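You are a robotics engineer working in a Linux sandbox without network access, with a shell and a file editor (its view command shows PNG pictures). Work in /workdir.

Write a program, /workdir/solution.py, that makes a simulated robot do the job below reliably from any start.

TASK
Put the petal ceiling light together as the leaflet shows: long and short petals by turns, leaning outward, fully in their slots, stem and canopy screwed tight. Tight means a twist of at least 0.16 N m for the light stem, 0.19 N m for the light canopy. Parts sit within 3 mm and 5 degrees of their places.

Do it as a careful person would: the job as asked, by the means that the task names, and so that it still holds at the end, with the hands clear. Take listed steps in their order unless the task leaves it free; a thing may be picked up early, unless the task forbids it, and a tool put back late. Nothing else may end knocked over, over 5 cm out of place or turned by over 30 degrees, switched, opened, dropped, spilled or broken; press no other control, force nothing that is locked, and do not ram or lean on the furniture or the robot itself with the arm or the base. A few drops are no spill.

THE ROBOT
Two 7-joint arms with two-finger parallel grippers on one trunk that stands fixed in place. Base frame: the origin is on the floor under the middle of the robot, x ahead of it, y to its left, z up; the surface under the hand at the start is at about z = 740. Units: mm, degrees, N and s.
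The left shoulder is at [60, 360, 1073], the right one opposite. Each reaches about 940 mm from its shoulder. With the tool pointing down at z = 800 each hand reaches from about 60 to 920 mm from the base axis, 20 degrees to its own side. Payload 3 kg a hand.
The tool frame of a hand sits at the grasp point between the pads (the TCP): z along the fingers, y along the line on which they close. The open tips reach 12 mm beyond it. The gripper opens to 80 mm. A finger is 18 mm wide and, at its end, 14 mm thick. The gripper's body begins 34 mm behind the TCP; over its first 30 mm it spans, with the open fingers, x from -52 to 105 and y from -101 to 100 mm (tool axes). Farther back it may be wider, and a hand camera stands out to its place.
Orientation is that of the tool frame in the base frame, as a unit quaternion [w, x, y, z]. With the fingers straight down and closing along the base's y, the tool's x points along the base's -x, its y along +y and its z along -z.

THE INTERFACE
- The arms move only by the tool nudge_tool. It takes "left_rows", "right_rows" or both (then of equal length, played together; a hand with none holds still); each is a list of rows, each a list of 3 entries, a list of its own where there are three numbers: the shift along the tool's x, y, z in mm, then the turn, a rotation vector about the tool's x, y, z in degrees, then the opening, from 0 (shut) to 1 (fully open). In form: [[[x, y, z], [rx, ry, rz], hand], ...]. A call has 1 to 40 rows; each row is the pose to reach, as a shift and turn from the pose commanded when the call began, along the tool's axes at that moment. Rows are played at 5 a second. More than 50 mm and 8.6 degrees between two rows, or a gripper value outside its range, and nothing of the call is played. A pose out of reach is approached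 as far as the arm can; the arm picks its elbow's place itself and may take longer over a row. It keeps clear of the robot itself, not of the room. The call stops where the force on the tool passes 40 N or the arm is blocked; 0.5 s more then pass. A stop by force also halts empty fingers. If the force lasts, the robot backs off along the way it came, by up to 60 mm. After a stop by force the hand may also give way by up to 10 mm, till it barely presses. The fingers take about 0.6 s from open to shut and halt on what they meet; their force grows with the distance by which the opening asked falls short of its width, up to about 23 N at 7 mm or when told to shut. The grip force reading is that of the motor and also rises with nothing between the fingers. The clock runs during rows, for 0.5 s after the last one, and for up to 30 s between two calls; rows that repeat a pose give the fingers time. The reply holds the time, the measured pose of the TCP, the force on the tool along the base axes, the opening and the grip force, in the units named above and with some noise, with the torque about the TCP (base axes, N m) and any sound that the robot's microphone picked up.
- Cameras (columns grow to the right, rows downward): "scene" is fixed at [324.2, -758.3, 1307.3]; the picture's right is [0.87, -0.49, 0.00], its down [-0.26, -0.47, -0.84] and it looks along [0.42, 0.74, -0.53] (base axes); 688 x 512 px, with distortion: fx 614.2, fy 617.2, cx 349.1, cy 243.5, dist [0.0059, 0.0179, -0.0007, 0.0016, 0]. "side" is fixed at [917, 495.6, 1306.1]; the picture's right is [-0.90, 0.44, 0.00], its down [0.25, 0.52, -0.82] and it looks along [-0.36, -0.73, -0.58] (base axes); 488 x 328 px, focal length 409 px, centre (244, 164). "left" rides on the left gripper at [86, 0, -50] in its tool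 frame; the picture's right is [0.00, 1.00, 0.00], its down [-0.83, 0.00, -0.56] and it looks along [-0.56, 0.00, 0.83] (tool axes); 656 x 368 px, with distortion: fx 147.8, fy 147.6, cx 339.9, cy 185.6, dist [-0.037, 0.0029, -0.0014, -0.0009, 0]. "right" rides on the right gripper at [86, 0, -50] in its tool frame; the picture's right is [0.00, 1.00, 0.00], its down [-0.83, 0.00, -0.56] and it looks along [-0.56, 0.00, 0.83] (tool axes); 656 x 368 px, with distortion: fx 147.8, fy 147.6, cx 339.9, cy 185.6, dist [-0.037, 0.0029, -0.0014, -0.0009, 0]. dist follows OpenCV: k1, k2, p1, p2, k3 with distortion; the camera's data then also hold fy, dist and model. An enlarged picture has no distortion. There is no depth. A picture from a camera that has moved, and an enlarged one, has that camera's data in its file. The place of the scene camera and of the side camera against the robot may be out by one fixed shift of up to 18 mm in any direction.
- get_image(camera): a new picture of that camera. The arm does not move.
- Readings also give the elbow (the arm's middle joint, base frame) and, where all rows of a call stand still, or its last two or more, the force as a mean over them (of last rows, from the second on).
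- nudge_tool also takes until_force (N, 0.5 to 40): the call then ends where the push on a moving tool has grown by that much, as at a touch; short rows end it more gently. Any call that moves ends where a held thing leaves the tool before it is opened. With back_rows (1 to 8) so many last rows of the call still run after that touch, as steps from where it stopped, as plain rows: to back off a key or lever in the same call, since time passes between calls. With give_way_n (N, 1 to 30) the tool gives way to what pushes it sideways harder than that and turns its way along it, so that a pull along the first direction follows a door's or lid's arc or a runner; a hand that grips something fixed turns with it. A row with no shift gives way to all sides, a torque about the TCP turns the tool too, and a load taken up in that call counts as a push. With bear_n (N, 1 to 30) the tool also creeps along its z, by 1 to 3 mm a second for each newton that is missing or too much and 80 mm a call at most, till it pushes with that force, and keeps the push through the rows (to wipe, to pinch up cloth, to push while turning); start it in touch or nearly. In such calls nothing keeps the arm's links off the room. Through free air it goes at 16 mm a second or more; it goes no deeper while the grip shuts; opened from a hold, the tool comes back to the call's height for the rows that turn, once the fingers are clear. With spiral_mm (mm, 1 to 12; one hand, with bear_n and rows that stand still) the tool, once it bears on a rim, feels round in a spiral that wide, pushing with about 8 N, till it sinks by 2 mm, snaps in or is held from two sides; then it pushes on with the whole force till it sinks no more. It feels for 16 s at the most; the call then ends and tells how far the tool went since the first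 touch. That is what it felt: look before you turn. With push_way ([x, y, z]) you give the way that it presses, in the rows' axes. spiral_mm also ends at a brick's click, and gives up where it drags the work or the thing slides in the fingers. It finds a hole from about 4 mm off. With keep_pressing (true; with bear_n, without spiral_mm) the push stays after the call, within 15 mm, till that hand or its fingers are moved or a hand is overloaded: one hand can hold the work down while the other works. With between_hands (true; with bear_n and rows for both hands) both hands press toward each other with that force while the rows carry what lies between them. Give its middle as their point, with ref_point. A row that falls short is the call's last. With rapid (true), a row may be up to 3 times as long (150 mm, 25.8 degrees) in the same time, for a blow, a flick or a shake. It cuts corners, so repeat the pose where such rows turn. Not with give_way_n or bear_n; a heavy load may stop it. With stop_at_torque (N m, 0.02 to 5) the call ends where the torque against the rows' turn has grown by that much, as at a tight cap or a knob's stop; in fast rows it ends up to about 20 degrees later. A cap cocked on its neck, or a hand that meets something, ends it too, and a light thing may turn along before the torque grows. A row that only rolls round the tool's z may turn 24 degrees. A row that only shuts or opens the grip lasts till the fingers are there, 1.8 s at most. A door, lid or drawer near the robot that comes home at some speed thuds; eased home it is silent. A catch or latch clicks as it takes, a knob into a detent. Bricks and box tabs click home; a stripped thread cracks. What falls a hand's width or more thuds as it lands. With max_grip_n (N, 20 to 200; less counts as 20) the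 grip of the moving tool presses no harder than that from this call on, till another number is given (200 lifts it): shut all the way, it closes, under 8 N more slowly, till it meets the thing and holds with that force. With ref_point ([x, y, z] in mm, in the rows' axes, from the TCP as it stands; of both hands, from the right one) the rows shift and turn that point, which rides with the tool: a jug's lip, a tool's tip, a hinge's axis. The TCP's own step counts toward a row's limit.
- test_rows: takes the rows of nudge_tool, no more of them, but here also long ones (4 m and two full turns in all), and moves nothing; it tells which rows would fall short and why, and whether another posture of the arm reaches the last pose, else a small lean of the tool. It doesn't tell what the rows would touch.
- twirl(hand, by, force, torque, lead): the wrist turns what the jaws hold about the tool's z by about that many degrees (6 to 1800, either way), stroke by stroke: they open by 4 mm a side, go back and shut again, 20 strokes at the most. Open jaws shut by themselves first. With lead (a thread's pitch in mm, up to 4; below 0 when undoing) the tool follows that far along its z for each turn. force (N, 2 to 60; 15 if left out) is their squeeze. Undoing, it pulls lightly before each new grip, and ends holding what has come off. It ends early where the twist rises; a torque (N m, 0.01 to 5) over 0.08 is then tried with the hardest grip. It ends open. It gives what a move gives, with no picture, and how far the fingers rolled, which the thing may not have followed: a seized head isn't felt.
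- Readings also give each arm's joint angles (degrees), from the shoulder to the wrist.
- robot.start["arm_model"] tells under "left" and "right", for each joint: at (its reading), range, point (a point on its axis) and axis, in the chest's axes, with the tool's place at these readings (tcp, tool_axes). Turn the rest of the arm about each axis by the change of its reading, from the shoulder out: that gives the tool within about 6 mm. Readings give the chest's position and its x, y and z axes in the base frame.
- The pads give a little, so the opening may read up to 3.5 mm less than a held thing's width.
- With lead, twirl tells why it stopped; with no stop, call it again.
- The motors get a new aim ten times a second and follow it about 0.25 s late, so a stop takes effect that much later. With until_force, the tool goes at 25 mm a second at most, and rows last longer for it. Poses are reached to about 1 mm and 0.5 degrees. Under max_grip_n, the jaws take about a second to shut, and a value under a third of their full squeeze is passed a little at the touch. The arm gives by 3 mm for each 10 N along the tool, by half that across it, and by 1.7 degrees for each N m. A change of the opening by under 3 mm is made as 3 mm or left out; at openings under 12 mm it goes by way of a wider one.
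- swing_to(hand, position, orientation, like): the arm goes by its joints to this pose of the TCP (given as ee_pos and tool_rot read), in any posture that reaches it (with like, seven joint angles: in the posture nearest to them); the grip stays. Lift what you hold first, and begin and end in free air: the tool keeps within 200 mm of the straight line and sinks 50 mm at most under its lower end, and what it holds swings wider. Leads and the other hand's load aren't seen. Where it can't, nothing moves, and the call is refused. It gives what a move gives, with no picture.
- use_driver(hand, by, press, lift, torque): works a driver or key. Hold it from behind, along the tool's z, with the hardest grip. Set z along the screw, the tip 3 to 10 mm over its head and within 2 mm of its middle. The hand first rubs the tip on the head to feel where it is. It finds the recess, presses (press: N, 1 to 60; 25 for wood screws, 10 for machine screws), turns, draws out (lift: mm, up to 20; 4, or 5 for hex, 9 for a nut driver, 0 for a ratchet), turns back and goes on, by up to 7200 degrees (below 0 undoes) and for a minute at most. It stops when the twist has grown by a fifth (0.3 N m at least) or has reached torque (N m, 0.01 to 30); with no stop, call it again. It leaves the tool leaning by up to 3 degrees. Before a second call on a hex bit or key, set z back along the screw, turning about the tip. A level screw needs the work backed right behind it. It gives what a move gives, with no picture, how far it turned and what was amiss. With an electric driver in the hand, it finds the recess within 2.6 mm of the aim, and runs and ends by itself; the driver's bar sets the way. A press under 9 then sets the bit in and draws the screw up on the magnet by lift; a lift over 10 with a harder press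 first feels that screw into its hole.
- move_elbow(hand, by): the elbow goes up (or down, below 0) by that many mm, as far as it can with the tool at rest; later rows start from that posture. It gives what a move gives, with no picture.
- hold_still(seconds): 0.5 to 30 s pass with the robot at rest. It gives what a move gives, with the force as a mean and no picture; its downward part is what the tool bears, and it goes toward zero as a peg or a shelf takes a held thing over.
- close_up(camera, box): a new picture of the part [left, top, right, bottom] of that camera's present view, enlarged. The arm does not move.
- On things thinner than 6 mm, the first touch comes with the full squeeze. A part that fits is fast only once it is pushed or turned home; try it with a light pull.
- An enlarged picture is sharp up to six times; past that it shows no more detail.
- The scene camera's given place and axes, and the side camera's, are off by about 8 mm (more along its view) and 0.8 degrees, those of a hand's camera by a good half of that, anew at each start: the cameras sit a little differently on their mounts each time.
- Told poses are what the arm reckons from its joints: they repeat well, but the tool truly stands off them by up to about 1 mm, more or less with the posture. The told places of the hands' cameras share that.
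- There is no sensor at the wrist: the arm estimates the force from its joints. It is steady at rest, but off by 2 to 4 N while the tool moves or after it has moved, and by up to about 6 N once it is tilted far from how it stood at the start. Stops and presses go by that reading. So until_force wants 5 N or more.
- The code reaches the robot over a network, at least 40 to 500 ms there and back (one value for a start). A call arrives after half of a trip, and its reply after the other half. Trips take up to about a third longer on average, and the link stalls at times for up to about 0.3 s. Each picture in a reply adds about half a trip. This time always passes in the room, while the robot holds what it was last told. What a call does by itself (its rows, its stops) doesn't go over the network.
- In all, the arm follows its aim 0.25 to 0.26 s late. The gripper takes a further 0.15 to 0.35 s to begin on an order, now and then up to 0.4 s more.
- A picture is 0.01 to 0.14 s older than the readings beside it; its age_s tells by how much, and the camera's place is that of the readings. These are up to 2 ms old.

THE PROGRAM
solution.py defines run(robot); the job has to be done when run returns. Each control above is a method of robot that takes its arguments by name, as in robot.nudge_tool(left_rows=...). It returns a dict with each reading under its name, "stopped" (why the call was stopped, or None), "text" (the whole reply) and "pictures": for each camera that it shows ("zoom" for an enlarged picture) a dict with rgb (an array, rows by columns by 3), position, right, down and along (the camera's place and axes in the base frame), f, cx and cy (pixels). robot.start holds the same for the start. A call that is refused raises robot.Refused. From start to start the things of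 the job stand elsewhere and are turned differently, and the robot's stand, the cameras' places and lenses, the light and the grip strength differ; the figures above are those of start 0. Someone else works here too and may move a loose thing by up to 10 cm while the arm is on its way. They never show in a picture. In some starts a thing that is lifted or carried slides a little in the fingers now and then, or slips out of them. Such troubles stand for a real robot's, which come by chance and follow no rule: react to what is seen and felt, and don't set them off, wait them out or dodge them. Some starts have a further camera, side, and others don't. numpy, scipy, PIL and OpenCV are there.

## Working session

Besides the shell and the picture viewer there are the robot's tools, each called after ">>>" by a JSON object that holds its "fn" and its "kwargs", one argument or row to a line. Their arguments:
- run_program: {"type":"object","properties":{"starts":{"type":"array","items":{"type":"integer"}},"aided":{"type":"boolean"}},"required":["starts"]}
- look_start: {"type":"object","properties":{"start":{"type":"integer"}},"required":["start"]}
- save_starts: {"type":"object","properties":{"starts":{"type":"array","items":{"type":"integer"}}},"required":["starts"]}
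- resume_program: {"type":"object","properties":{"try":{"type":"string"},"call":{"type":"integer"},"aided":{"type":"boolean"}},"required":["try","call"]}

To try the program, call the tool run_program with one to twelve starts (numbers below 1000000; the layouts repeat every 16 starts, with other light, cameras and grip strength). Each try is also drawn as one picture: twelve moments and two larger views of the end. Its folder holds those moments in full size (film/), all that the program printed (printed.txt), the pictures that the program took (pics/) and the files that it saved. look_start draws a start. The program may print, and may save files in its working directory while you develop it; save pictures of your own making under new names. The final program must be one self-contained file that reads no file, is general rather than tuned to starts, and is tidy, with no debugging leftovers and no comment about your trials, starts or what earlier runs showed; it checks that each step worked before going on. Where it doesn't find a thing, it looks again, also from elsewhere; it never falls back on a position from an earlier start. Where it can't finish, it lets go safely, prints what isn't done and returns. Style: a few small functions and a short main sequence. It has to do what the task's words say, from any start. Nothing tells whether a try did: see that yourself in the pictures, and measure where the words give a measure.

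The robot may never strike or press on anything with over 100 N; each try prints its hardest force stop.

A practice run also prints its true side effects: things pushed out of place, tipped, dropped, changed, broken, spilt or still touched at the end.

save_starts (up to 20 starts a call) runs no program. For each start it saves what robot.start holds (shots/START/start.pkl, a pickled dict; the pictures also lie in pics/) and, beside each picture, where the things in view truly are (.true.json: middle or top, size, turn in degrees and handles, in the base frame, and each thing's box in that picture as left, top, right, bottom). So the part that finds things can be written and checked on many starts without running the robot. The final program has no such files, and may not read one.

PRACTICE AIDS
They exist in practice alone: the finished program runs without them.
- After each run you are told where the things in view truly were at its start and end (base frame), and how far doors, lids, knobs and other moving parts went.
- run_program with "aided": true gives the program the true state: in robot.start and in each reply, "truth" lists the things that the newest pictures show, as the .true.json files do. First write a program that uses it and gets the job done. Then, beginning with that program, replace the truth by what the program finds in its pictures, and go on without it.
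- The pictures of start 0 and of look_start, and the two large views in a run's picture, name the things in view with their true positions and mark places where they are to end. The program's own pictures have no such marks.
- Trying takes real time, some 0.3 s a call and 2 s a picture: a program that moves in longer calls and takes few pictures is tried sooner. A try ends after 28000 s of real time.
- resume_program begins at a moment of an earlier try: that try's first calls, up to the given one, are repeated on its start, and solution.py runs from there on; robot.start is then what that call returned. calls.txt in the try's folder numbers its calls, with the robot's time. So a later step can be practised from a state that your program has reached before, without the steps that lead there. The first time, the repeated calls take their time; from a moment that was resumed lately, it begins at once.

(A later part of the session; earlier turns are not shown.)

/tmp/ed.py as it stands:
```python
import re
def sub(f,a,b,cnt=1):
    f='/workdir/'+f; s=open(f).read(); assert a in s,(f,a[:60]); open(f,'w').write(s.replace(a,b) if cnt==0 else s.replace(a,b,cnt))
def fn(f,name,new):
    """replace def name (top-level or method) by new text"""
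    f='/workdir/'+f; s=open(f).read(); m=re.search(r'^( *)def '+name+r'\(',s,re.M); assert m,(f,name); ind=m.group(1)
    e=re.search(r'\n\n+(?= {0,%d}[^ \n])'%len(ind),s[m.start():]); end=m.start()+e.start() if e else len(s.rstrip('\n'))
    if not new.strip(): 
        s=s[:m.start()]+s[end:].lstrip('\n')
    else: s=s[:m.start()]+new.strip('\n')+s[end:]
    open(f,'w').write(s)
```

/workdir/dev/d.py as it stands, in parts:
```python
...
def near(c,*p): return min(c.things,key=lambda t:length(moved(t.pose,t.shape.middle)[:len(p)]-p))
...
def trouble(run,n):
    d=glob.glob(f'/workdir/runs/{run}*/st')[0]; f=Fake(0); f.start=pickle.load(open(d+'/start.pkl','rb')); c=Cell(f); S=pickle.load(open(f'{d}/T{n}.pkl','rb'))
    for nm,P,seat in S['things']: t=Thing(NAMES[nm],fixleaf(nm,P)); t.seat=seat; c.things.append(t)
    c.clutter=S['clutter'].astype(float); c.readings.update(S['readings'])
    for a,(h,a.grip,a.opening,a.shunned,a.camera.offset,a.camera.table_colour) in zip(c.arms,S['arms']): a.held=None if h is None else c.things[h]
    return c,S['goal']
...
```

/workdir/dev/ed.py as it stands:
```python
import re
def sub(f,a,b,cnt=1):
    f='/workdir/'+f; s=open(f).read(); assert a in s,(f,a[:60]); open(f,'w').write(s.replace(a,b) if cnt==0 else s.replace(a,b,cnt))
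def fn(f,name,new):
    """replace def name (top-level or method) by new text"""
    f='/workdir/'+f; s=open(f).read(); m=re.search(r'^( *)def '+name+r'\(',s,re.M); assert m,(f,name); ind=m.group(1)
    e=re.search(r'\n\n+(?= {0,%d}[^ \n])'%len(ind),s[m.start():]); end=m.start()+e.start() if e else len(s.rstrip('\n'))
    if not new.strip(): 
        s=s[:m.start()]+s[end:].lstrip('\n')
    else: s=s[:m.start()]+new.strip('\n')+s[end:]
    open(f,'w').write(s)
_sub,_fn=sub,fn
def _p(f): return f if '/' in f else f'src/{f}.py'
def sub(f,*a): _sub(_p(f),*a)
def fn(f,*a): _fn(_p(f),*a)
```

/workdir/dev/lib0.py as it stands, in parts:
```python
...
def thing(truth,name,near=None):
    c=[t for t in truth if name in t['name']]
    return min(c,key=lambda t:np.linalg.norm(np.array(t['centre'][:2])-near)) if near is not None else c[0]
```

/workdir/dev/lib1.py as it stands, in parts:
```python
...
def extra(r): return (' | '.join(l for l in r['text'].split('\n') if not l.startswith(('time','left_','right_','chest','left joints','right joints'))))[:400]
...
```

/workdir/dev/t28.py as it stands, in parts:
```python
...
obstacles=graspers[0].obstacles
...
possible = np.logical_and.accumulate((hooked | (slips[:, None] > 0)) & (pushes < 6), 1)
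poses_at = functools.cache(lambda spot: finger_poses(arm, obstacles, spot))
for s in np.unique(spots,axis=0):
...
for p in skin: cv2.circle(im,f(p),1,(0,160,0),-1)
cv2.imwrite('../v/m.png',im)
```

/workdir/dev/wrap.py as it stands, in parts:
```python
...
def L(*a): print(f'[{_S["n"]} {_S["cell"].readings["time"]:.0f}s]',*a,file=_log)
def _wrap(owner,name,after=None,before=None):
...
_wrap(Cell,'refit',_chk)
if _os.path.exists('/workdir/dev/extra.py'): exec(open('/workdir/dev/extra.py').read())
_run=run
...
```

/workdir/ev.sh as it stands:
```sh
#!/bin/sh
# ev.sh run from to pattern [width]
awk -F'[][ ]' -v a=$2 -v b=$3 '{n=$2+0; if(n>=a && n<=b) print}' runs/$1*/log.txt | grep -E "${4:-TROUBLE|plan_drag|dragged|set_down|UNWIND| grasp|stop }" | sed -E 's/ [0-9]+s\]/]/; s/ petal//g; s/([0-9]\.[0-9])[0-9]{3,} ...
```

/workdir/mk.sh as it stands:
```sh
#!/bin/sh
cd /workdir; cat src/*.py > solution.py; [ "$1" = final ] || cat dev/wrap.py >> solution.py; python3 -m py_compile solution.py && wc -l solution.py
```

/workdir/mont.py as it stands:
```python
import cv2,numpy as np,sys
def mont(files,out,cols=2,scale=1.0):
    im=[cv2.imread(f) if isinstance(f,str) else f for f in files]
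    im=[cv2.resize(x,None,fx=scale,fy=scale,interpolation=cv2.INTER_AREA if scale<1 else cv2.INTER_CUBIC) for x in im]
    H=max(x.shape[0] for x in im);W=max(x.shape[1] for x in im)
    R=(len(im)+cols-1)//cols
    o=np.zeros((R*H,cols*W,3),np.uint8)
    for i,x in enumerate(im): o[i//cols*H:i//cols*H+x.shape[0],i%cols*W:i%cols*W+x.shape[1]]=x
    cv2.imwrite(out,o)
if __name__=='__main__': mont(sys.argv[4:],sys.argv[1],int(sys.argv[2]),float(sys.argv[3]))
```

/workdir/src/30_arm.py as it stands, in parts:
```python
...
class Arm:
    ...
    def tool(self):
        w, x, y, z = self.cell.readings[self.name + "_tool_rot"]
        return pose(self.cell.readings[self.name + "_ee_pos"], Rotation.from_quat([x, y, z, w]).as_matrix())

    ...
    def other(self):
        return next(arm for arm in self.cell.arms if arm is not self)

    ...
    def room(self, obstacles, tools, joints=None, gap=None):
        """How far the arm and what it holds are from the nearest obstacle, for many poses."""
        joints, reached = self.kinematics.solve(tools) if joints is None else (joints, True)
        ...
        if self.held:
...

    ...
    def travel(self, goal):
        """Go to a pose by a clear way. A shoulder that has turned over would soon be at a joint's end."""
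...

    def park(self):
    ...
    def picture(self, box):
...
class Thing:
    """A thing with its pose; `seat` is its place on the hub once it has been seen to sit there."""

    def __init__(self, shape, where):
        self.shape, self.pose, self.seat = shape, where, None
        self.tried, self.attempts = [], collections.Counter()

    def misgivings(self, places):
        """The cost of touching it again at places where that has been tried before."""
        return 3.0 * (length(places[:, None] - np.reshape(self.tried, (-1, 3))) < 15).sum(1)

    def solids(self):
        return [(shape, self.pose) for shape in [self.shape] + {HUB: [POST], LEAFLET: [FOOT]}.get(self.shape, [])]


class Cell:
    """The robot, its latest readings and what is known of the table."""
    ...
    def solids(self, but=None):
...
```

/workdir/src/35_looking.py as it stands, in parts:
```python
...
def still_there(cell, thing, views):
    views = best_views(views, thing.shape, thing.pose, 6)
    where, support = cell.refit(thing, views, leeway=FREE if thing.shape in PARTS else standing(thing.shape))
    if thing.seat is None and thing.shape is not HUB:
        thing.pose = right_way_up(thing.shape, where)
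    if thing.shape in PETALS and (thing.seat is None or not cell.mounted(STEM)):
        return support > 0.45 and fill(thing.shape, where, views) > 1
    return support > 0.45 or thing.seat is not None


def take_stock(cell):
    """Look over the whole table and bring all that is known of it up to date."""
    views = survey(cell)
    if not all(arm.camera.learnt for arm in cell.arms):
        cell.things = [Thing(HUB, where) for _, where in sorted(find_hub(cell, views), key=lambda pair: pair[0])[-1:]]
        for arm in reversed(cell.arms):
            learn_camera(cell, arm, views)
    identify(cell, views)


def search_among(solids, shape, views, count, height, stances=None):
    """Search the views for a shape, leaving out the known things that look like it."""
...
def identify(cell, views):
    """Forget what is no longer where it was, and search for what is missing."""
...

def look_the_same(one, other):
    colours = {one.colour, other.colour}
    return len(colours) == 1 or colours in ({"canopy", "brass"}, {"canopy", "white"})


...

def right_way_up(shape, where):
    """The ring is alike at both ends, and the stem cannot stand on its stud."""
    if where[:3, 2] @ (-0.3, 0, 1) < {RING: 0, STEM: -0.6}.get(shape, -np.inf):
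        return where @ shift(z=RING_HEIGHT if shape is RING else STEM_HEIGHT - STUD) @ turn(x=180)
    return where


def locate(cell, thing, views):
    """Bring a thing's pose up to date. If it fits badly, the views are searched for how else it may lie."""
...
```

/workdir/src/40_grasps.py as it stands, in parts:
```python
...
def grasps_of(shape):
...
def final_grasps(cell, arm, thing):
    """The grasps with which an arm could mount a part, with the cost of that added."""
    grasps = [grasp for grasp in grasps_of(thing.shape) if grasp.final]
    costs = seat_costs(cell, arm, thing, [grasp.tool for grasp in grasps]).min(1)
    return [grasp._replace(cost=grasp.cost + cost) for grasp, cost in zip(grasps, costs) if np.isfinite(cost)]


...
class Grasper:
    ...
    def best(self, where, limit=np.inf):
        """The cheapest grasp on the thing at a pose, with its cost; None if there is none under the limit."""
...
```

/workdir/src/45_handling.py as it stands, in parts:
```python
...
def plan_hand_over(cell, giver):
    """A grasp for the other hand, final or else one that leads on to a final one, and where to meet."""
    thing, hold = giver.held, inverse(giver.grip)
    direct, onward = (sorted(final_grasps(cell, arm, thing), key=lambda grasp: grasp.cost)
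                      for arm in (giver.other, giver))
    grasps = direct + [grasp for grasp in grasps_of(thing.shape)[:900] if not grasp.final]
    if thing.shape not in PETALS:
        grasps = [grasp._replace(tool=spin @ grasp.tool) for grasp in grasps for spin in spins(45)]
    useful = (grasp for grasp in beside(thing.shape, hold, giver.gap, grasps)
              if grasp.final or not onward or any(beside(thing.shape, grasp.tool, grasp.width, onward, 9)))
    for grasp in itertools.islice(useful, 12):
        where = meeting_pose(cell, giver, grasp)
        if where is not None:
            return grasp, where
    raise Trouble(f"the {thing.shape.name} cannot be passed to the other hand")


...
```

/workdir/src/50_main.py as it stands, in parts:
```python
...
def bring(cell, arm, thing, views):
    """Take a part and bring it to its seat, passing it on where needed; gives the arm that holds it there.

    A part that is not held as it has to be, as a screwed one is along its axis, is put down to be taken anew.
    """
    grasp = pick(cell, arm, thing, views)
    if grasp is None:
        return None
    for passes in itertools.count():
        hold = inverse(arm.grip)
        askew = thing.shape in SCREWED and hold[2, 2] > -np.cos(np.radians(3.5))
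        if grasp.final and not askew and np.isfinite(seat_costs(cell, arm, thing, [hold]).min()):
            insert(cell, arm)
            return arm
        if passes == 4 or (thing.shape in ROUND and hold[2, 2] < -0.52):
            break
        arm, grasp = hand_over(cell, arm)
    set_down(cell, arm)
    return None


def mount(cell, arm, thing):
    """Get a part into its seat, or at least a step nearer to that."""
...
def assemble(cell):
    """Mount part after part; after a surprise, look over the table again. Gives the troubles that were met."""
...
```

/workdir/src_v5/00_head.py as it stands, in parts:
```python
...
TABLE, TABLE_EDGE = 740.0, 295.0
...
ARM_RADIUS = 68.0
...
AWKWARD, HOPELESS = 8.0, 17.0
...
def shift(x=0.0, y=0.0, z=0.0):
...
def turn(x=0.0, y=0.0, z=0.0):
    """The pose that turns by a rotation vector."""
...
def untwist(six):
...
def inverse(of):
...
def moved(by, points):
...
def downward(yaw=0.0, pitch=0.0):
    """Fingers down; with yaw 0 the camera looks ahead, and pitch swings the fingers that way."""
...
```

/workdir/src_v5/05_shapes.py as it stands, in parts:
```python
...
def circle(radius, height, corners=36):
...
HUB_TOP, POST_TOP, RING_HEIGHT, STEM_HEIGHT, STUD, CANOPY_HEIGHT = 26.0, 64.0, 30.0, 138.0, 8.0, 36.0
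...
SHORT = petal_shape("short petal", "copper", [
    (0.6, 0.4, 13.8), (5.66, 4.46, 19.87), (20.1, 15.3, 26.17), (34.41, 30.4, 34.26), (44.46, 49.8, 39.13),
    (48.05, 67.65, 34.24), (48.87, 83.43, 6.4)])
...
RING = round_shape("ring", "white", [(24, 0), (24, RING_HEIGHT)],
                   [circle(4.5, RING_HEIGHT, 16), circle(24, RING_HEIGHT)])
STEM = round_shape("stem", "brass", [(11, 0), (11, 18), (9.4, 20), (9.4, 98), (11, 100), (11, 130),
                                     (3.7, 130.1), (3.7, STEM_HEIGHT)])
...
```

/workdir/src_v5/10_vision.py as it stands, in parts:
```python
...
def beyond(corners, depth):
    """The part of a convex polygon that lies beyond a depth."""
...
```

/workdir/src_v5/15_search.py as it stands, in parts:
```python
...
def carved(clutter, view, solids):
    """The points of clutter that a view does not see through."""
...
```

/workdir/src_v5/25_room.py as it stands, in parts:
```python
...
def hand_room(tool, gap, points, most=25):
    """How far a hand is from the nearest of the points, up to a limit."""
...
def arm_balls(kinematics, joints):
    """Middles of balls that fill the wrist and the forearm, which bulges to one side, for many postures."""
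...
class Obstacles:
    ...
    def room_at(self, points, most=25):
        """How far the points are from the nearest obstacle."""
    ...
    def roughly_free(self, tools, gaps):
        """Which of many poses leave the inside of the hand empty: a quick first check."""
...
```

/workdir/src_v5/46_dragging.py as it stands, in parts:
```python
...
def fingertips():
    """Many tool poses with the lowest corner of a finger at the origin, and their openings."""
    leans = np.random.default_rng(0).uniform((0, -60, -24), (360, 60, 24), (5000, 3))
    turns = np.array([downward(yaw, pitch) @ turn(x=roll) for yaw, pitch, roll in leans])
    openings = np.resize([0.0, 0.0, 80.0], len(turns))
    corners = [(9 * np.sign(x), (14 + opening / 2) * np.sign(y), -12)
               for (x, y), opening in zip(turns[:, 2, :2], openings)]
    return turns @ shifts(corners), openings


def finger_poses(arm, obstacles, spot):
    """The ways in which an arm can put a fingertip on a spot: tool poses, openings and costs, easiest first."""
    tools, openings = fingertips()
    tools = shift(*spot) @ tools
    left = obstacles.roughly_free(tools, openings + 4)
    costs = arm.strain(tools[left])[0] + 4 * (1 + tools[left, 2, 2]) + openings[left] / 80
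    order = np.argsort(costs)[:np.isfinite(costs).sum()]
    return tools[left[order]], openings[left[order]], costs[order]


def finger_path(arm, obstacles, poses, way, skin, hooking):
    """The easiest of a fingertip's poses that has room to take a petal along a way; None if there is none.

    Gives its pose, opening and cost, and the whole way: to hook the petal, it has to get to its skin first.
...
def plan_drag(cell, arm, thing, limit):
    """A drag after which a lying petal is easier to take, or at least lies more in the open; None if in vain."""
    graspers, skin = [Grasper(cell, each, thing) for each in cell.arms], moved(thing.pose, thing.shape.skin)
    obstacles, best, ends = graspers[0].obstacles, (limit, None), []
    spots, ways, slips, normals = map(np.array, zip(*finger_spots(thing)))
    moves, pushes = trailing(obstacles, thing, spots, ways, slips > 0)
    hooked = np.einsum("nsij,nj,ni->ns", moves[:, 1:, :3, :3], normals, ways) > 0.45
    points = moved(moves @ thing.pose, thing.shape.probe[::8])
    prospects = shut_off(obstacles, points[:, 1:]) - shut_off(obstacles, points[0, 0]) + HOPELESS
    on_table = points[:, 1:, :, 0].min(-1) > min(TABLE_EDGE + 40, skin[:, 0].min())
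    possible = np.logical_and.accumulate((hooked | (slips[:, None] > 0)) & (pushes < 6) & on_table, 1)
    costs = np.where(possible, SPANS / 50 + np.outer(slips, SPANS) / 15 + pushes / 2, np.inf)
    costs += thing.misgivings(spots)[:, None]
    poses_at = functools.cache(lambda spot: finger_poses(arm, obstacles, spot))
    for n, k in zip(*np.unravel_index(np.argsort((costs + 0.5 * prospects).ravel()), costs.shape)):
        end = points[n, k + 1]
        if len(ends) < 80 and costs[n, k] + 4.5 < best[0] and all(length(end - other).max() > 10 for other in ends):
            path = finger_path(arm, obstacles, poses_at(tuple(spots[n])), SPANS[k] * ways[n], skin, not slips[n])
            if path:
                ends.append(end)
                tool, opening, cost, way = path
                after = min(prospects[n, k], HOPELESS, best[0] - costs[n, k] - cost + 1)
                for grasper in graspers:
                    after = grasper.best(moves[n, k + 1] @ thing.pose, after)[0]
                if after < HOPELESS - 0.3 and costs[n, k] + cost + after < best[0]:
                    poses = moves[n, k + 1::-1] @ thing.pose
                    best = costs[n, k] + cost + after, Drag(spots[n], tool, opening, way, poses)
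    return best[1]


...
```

```bash
cd /workdir/dev && cat > p.py <<'EOF'
from ed import *
fn('35_looking','right_way_up','''
def right_way_up(shape, where):
    """A fitted pose as it can be: not in the table. The ring has two like ends; the stem cannot stand on its stud."""
    where = shift(z=max(0, TABLE - moved(where, shape.vertices)[:, 2].min())) @ where
    if where[:3, 2] @ (-0.3, 0, 1) < {RING: 0, STEM: -0.6}.get(shape, -np.inf):
        return where @ shift(z=RING_HEIGHT if shape is RING else STEM_HEIGHT - STUD) @ turn(x=180)
    return where
''')
sub('35_looking','right_way_up','settled',0)
sub('30_arm',"        self.tried, self.attempts = [], collections.Counter()\n","        self.tried, self.attempts, self.misfits = [], collections.Counter(), collections.Counter()\n")
sub('30_arm','''    """A thing with its pose; `seat` is its place on the hub once it has been seen to sit there."""
''','''    """A thing with its pose; `seat` is its place on the hub once it has been seen to sit there.

    `misfits` counts how often an arm has held it as planned and yet could not get it to a seat.
    """
''')
sub('40_grasps',"[grasp.tool for grasp in grasps]).min(1)\n","[grasp.tool for grasp in grasps]).min(1) + 3 * thing.misfits[arm]\n")
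sub('45_handling','''    grasps = direct + [grasp for grasp in grasps_of(thing.shape)[:900] if not grasp.final]
''','''    grasps = [grasp for grasp in direct if not onward or grasp.cost < onward[0].cost + 3]
    grasps += [grasp for grasp in grasps_of(thing.shape)[:900] if not grasp.final]
''')
sub('50_main','''            return arm
        if passes == 4''','''            return arm
        thing.misfits[arm] += grasp.final
        if passes == 4''')
sub('46_dragging',"(360, 60, 24), (5000, 3))","(360, 60, 24), (24000, 3))")
fn('46_dragging','finger_poses','''
def finger_poses(arm, obstacles, spot):
    """The ways in which an arm can put a fingertip on a spot: tool poses, openings and costs, easiest first."""
    tools, openings = fingertips()
    tools, points = shift(*spot) @ tools, obstacles.near(spot, 300)
    left = obstacles.roughly_free(tools, openings + 4)[:1500]
    strain, joints = arm.strain(tools[left])
    strain[obstacles.room_at(arm_balls(arm.kinematics, joints), ARM_RADIUS + 5) < ARM_RADIUS + 1.2] = np.inf
    costs = strain + 4 * (1 + tools[left, 2, 2]) + openings[left] / 80
    order = np.argsort(costs)[:np.isfinite(costs).sum()]
    order = [k for k in order if len(order) > 200 or hand_room(tools[left[k]], openings[left[k]], points, 2) > 1.2]
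    return tools[left[order]], openings[left[order]], costs[order]
''')
sub('46_dragging','''                if after < HOPELESS - 0.3 and costs[n, k] + cost + after < best[0]:
''','''                after = after if after < HOPELESS - 0.3 else prospects[n, k] + 10
                if costs[n, k] + cost + after < best[0]:
''')
EOF
python3 p.py; sed -n '/^def plan_drag/,/^def drag/p' ../src/46_dragging.py; cat > t39.py <<'EOF'
from d import *
cell,_=trouble('036_start170',472); thing=near(cell,936,260); arm=cell.arms[1]; P0=thing.pose; m=shift(*thing.shape.middle); rng=np.random.default_rng(0)
for k in range(3):
    thing.pose=P0@m@untwist(rng.normal(0,1,6)*(.7,.7,.7,2,2,2)*(k>0))@inverse(m)
    t=time.time(); p=plan_drag(cell,arm,thing,np.inf); print(p and (p.spot,p.way,p.opening,p.tool[:3,2],p.tool[:3,0]),round(time.time()-t),flush=True)
EOF
python3 t39.py; python3 t28.py 036_start170 472 936 260 | cut -c1-200 | head -60
```

```text
def plan_drag(cell, arm, thing, limit):
    """A drag after which a lying petal is easier to take, or at least lies more in the open; None if in vain."""
    graspers, skin = [Grasper(cell, each, thing) for each in cell.arms], moved(thing.pose, thing.shape.skin)
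    obstacles, best, ends = graspers[0].obstacles, (limit, None), []
    spots, ways, slips, normals = map(np.array, zip(*finger_spots(thing)))
    moves, pushes = trailing(obstacles, thing, spots, ways, slips > 0)
    hooked = np.einsum("nsij,nj,ni->ns", moves[:, 1:, :3, :3], normals, ways) > 0.45
    points = moved(moves @ thing.pose, thing.shape.probe[::8])
    prospects = shut_off(obstacles, points[:, 1:]) - shut_off(obstacles, points[0, 0]) + HOPELESS
    on_table = points[:, 1:, :, 0].min(-1) > min(TABLE_EDGE + 40, skin[:, 0].min())
    possible = np.logical_and.accumulate((hooked | (slips[:, None] > 0)) & (pushes < 6) & on_table, 1)
    costs = np.where(possible, SPANS / 50 + np.outer(slips, SPANS) / 15 + pushes / 2, np.inf)
    costs += thing.misgivings(spots)[:, None]
    poses_at = functools.cache(lambda spot: finger_poses(arm, obstacles, spot))
    for n, k in zip(*np.unravel_index(np.argsort((costs + 0.5 * prospects).ravel()), costs.shape)):
        end = points[n, k + 1]
        if len(ends) < 80 and costs[n, k] + 4.5 < best[0] and all(length(end - other).max() > 10 for other in ends):
            path = finger_path(arm, obstacles, poses_at(tuple(spots[n])), SPANS[k] * ways[n], skin, not slips[n])
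            if path:
                ends.append(end)
                tool, opening, cost, way = path
                after = min(prospects[n, k], HOPELESS, best[0] - costs[n, k] - cost + 1)
                for grasper in graspers:
                    after = grasper.best(moves[n, k + 1] @ thing.pose, after)[0]
                after = after if after < HOPELESS - 0.3 else prospects[n, k] + 10
                if costs[n, k] + cost + after < best[0]:
                    poses = moves[n, k + 1::-1] @ thing.pose
                    best = costs[n, k] + cost + after, Drag(spots[n], tool, opening, way, poses)
    return best[1]


def drag(cell, arm, thing, views, plan):
(array([900.09, 284.09, 757.65]), array([ 4.24, -4.24,  0.  ]), np.float64(0.0), array([ 0.36, -0.08, -0.93]), array([ 0.93, -0.05,  0.37])) 30
(array([911.36, 270.22, 761.37]), array([ 4.24, -4.24,  0.  ]), np.float64(80.0), array([ 0.36,  0.45, -0.82]), array([-0.83, -0.25, -0.5 ])) 29
(array([929.9 , 256.12, 758.39]), array([5.2, 3. , 0. ]), np.float64(80.0), array([ 0.59,  0.45, -0.67]), array([0.73, 0.07, 0.68])) 28
[893. 276. 746.] 1 ways 8 possible 8
     [0.5  0.87] 0.3 6:c3.0/p5/a17 x13
     [0.26 0.97] 0.3 6:c3.0/p5/a17 x14
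     [0. 1.] 0.3 6:c3.0/p5/a17 x12
     [-0.26  0.97] 0.3 6:c3.0/p5/a17 x11
[900. 284. 758.] 3 ways 12 possible 11
     [ 0.5  -0.87] 1.7 6:c2.3/p0/a17 nopath
     [ 0.71 -0.71] 0.2 6:c2.3/p0/a17 nopath
[905. 251. 742.] 1 ways 7 possible 7
[906. 277. 759.] 1 ways 12 possible 10
[911. 270. 760.] 2 ways 12 possible 10
[928. 256. 759.] 3 ways 11 possible 11
     [1. 0.] 0.8 6:c3.8/p0/a17 nopath
     [0.97 0.26] 0.2 6:c3.8/p0/a17 nopath
     [0.87 0.5 ] 0.2 6:c3.8/p0/a17 nopath
     [0.71 0.71] 0.2 6:c3.8/p0/a17 nopath
     [0.5  0.87] 0.2 6:c3.8/p1/a17 nopath
     [0.26 0.97] 0.2 6:c3.8/p2/a17 nopath
     [0. 1.] 0.2 6:c3.8/p2/a17 x8
     [-0.26  0.97] 0.2 6:c3.8/p2/a17 nopath
     [-0.5   0.87] 0.2 6:c3.8/p1/a17 nopath
     [-0.71  0.71] 0.2 6:c3.8/p0/a17 nopath
     [ 0.97 -0.26] 0.8 6:c3.8/p0/a17 nopath
```

```bash
cd /workdir/dev && cat > t36.py <<'EOF'
from d import *
cell,_=trouble('036_start170',472); thing=near(cell,936,260); arm=cell.arms[1]
obstacles=cell.obstacles(but=thing)
pts=obstacles.near(np.array([800,260,800]),420)
im=np.full((800,800,3),255,np.uint8); f=lambda p:(int(400-(p[1]-260)*1.5),int(400-(p[0]-820)*1.5))
lut=cv2.applyColorMap(np.arange(256,dtype=np.uint8)[None],cv2.COLORMAP_JET)[0]
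for p in pts[np.argsort(pts[:,2])]: cv2.circle(im,f(p),3,tuple(map(int,lut[min(255,int((p[2]-738)*1.6))])),-1)
for p in moved(thing.pose,thing.shape.skin): cv2.circle(im,f(p),1,(0,0,0),-1)
for k in range(0,160,20): cv2.putText(im,str(k),(5,20+k),0,.6,tuple(map(int,lut[int(k*1.6)])),2)
F=sorted(glob.glob('/workdir/runs/036_start170/pics/*_zoom.png'),key=lambda f:int(f.split('/')[-1].split('_')[0]))
a=[cv2.resize(cv2.imread(F[k]),(700,400)) for k in (11,12)]
cv2.imwrite('../v/m.png',np.hstack([im,np.vstack(a)]))
EOF
python3 t36.py
```

```text
(no output)
```

View /workdir/v/m.png

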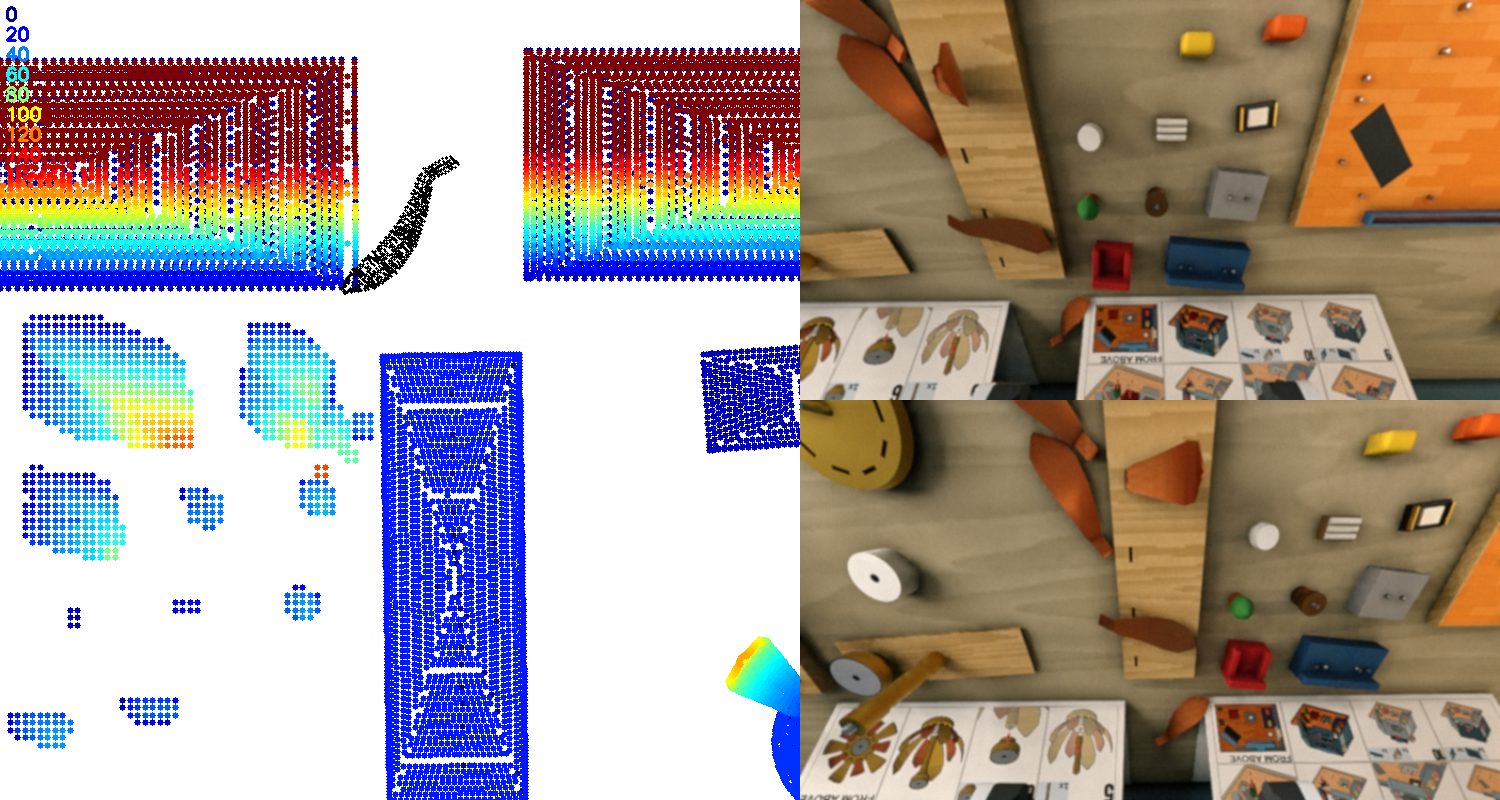

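```bash
cd /workdir/dev && cat > p.py <<'EOF'
from ed import *
sub('35_looking','''    identify(cell, views)

''','''    identify(cell, views)
    trim_clutter(cell)

''')
sub('35_looking','''def look_the_same(''','''def trim_clutter(cell):
    """The survey sees far things from one side, so that they seem too tall; look back at them from beyond."""
    for lane, height in zip(range(-480, 481, 80), itertools.cycle((1040, 980))):
        arm, (x, y, z) = cell.arms[lane > 0], cell.clutter.T
        if ((x > 700) & (abs(y - lane) < 100) & (z > TABLE + 50)).any():
            arm.other.park()
            tools = np.array([shift(out, lane, height) @ downward(180, -20) @ shift(*-arm.mount[:3, 3])
                              for out in range(920, 700, -20)])
            strain, joints = arm.strain(tools)
            for tool in tools[(strain < 1.5) & (arm.room(cell.obstacles(arm), tools, joints) > 20)][:1]:
                arm.travel(tool)
                cell.clutter = carved(cell.clutter, arm.picture([190, 40, 490, 260]), cell.solids())


def look_the_same(''')
sub('dev/wrap.py',"if _os.path.exists('/workdir/dev/extra.py')","_wrap(None,'trim_clutter',lambda r,n,c:L('trimmed',n,len(c.clutter),c.clutter[(c.clutter[:,0]>700)&(c.clutter[:,1]<500),2].max(initial=0)),lambda c:len(c.clutter))\nif _os.path.exists('/workdir/dev/extra.py')")
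EOF
python3 p.py; cat > extra.py <<'EOF'
_miss=missing
def missing(cell): return [s for s in _miss(cell) if s is SHORT]
_eh=empty_hands
def empty_hands(cell):
    if not _S.get('trim'): _S['trim']=1; trim_clutter(cell)
    if _S.get('k',0)>11: raise KeyError('enough')
    _eh(cell)
def run(robot):
    assemble(Cell(robot))
EOF
cd ..; ./mk.sh; echo /workdir/runs/036_start170/st/464.pkl > dev/resume.txt
```

```text
2412 solution.py
```

>>> {"fn": "resume_program", "kwargs": {
  "try": "036_start170",
  "call": 464,
  "aided": true
}}

```text
start 170: the program ran to its end; ended at 1819 s after 284 calls; force stops 0; side effects: none; picture: runs/037_start170/film.png
truly, at the start (base frame, mm): ceiling light hub middle [592.0, -42.0, 772.0], turned -127.0 degrees; long brass petal middle [441.0, -98.0, 746.0], turned -101.0 degrees; long brass petal middle [656.0, -281.0, 813.0], turned -91.0 degrees; long brass petal middle [718.0, -282.0, 813.0], turned -91.0 degrees; long brass petal middle [780.0, -283.0, 813.0], turned -91.0 degrees; long brass petal middle [842.0, -285.0, 813.0], turned -91.0 degrees; short copper petal middle [937.0, 260.0, 752.0], turned -159.0 degrees; short copper petal middle [781.0, 211.0, 773.0], turned 73.0 degrees; short copper petal middle [653.0, 140.0, 748.0], turned 171.0 degrees; short copper petal middle [638.0, 220.0, 797.0], turned 91.0 degrees; short copper petal middle [581.0, 122.0, 746.0], turned -134.0 degrees; opal light ring middle [719.0, -72.0, 755.0], turned 148.0 degrees; light stem middle [826.0, -64.0, 817.0], turned 94.0 degrees; light canopy middle [831.0, -144.0, 766.0], turned 94.0 degrees; brass petal block middle [718.0, -274.0, 751.0], turned -91.0 degrees; miniature lamp middle [685.0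, 325.0, 757.0], turned -94.0 degrees
truly, at the end (base frame, mm): ceiling light hub middle [592.0, -42.0, 772.0], turned -127.0 degrees; long brass petal middle [441.0, -98.0, 746.0], turned -101.0 degrees; long brass petal middle [656.0, -281.0, 813.0], turned -91.0 degrees; long brass petal middle [718.0, -282.0, 813.0], turned -91.0 degrees; long brass petal middle [780.0, -283.0, 813.0], turned -91.0 degrees; long brass petal middle [842.0, -285.0, 813.0], turned -91.0 degrees; short copper petal middle [979.0, 205.0, 746.0], turned 164.0 degrees; short copper petal middle [655.0, -64.0, 801.0], turned -19.0 degrees; short copper petal middle [632.0, 10.0, 801.0], turned 53.0 degrees; short copper petal middle [529.0, -62.0, 801.0], turned -163.0 degrees; short copper petal middle [591.0, -108.0, 801.0], turned -91.0 degrees; opal light ring middle [593.0, -43.0, 781.0], turned -30.0 degrees; light stem middle [826.0, -64.0, 817.0], turned 94.0 degrees; light canopy middle [831.0, -144.0, 766.0], turned 94.0 degrees; miniature armchair middle [830.0, 335.0, 764.0], turned -96.0 degrees; miniature plant middle [755.0, 315.0, 764.0], turned -83.0 degrees
raceback (most recent call last):
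  File "solution.py", line 2410, in run
    try: _run(robot)
         ~~~~^^^^^^^
  File "<string>", line 9, in run
  File "solution.py", line 2269, in assemble
    empty_hands(cell)
    ~~~~~~~~~~~^^^^^^
  File "<string>", line 6, in empty_hands
KeyError: 'enough'

calls 748 elb2 t1818 cpu555 mem376 [1, 4, 0, 0, 0] ['538:short petal cannot be looked at', '672:short petal cannot be looked at']
```

```bash
cd /workdir && ls dev/ && cat dev/extra.py; ./ev.sh 037_start170 460 760 'trimmed|TROUBLE|chose|plan_drag|dragged|grasp' 220 | head -80
```

```text
c1.py
cal0.npy
d.py
e1.py
e2.py
e3.py
e4.py
e5.py
e6.py
e7.py
e8.py
e9.py
ed.py
extra.py
extra_drop.py
fs.py
g1.py
g2.py
g3.py
geo.py
lib0.py
lib1.py
lib2.py
long.npy
map.py
p.py
pv.py
resume.txt
short.npy
t.py
t1.py
t10.py
t11.py
t12.py
t13.py
t14.py
t15.py
t16.py
t17.py
t18.py
t19.py
t2.py
t20.py
t21.py
t22.py
t23.py
t24.py
t25.py
t26.py
t27.py
t28.py
t29.py
t3.py
t30.py
t31.py
t32.py
t33.py
t34.py
t35.py
t36.py
t37.py
t38.py
t39.py
t4.py
t5.py
t6.py
t7.py
t8.py
t9.py
wrap.py
_miss=missing
def missing(cell): return [s for s in _miss(cell) if s is SHORT]
_eh=empty_hands
def empty_hands(cell):
    if not _S.get('trim'): _S['trim']=1; trim_clutter(cell)
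    if _S.get('k',0)>11: raise KeyError('enough')
    _eh(cell)
def run(robot):
    assemble(Cell(robot))
[474] trimmed 53091 50564 902.0
[474] chose mount short[936 260 753] left
[480] plan_drag left short[936 260 752] inf [0.48, 0.85, -0.22] [21.2 -21.2] open 0.0 at [900. 283.8 758.6] [0.6 -0. -0.8] swing 2.0
[503] dragged [23.3 -21. -5.5] [-52. 27. 13.] s0.92 T[0.8 -0.3 -0.6]
[506] chose mount short[959 239 747] left
[514] plan_drag left short[959 240 747] inf [0.86, -0.01, -0.5] [1.6 -5.8] open 0.0 at [909.6 261.5 746.2] [0.5 -0. -0.9] swing -0.0
[533] dragged [3.8 -3.3 -0. ] [1. -0. -0.] s0.90 T[1. -0.3 -0.5]
[535] chose mount short[963 236 746] right
[538] TROUBLE Trouble the short cannot be looked at
[538] chose mount short[963 236 746] left
[546] plan_drag left short[963 236 746] inf [0.86, 0.0, -0.5] [3. -5.2] open 0.0 at [923.5 253.8 751.8] [0.6 0. -0.8] swing -0.0
[565] dragged [6.3 0.6 0. ] [0. -0. 2.] s0.93 T[0.9 -0.9 -0.5]
[567] chose mount short[969 237 746] left
[573] plan_drag left short[969 237 747] inf [0.86, -0.0, -0.5] [1.6 -5.8] open 0.0 at [918.8 257.4 746.2] [0.6 -0. -0.8] swing 0.0
[591] dragged [2.7 -2.4 0.2] [1. 0. 2.] s0.83 T[1.3 -0.7 -0.7]
[593] chose mount short[972 235 747] left
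[597] plan_drag left short[972 235 746] inf [0.86, -0.0, -0.51] [-1.6 -5.8] open 0.0 at [926.6 251.5 748.6] [0.6 0.1 -0.8] swing 0.0
[616] dragged [-1.2 -5.2 0.1] [1. -0. 1.] s0.76 T[1. -0.7 -0.4]
[618] chose mount short[971 230 746] left
[622] plan_drag left short[969 231 747] inf [0.87, -0.02, -0.5] [1.6 -5.8] open 0.0 at [918. 248.2 746.7] [0.5 0.1 -0.8] swing 0.0
[641] dragged [2.6 -5.6 -0.1] [1. -0. 1.] s0.84 T[2.1 -0.9 -0.7]
[643] chose mount short[972 225 747] left
[647] plan_drag left short[972 225 746] inf [0.86, -0.0, -0.5] [1.6 -5.8] open 0.0 at [931.7 238.5 751.9] [0.7 0.1 -0.7] swing -0.0
[666] dragged [0.4 -4.9 0.1] [1. -0. 1.] s0.86 T[1.1 -1.1 -0.6]
[668] chose mount short[973 220 747] right
[672] TROUBLE Trouble the short cannot be looked at
[672] chose mount short[973 220 747] left
[678] plan_drag left short[973 220 747] inf [0.87, 0.01, -0.5] [4.2 -4.2] open 0.0 at [926.7 234.9 749.2] [0.7 0.1 -0.7] swing 0.0
[697] dragged [4.6 -3.9 0.1] [-0. 0. 0.] s0.84 T[1.5 -1.2 -0.6]
[699] chose mount short[977 216 747] left
[703] plan_drag left short[978 216 746] inf [0.86, -0.0, -0.51] [-0. -6.] open 0.0 at [931.2 230.8 748.7] [0.7 0.1 -0.7] swing -0.0
[723] dragged [-0.8 -5.6 0.4] [1. 0. 1.] s0.89 T[2.2 -0.5 -0.8]
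[725] chose mount short[977 210 747] left
[729] plan_drag left short[977 211 746] inf [0.86, -0.01, -0.51] [1.6 -5.8] open 0.0 at [930.9 224.5 748.7] [0.7 0.1 -0.7] swing 0.0
[748] dragged [-0.2 -4.9 0.3] [1. 0. 1.] s0.85 T[1.7 -0.8 -0.6]
```

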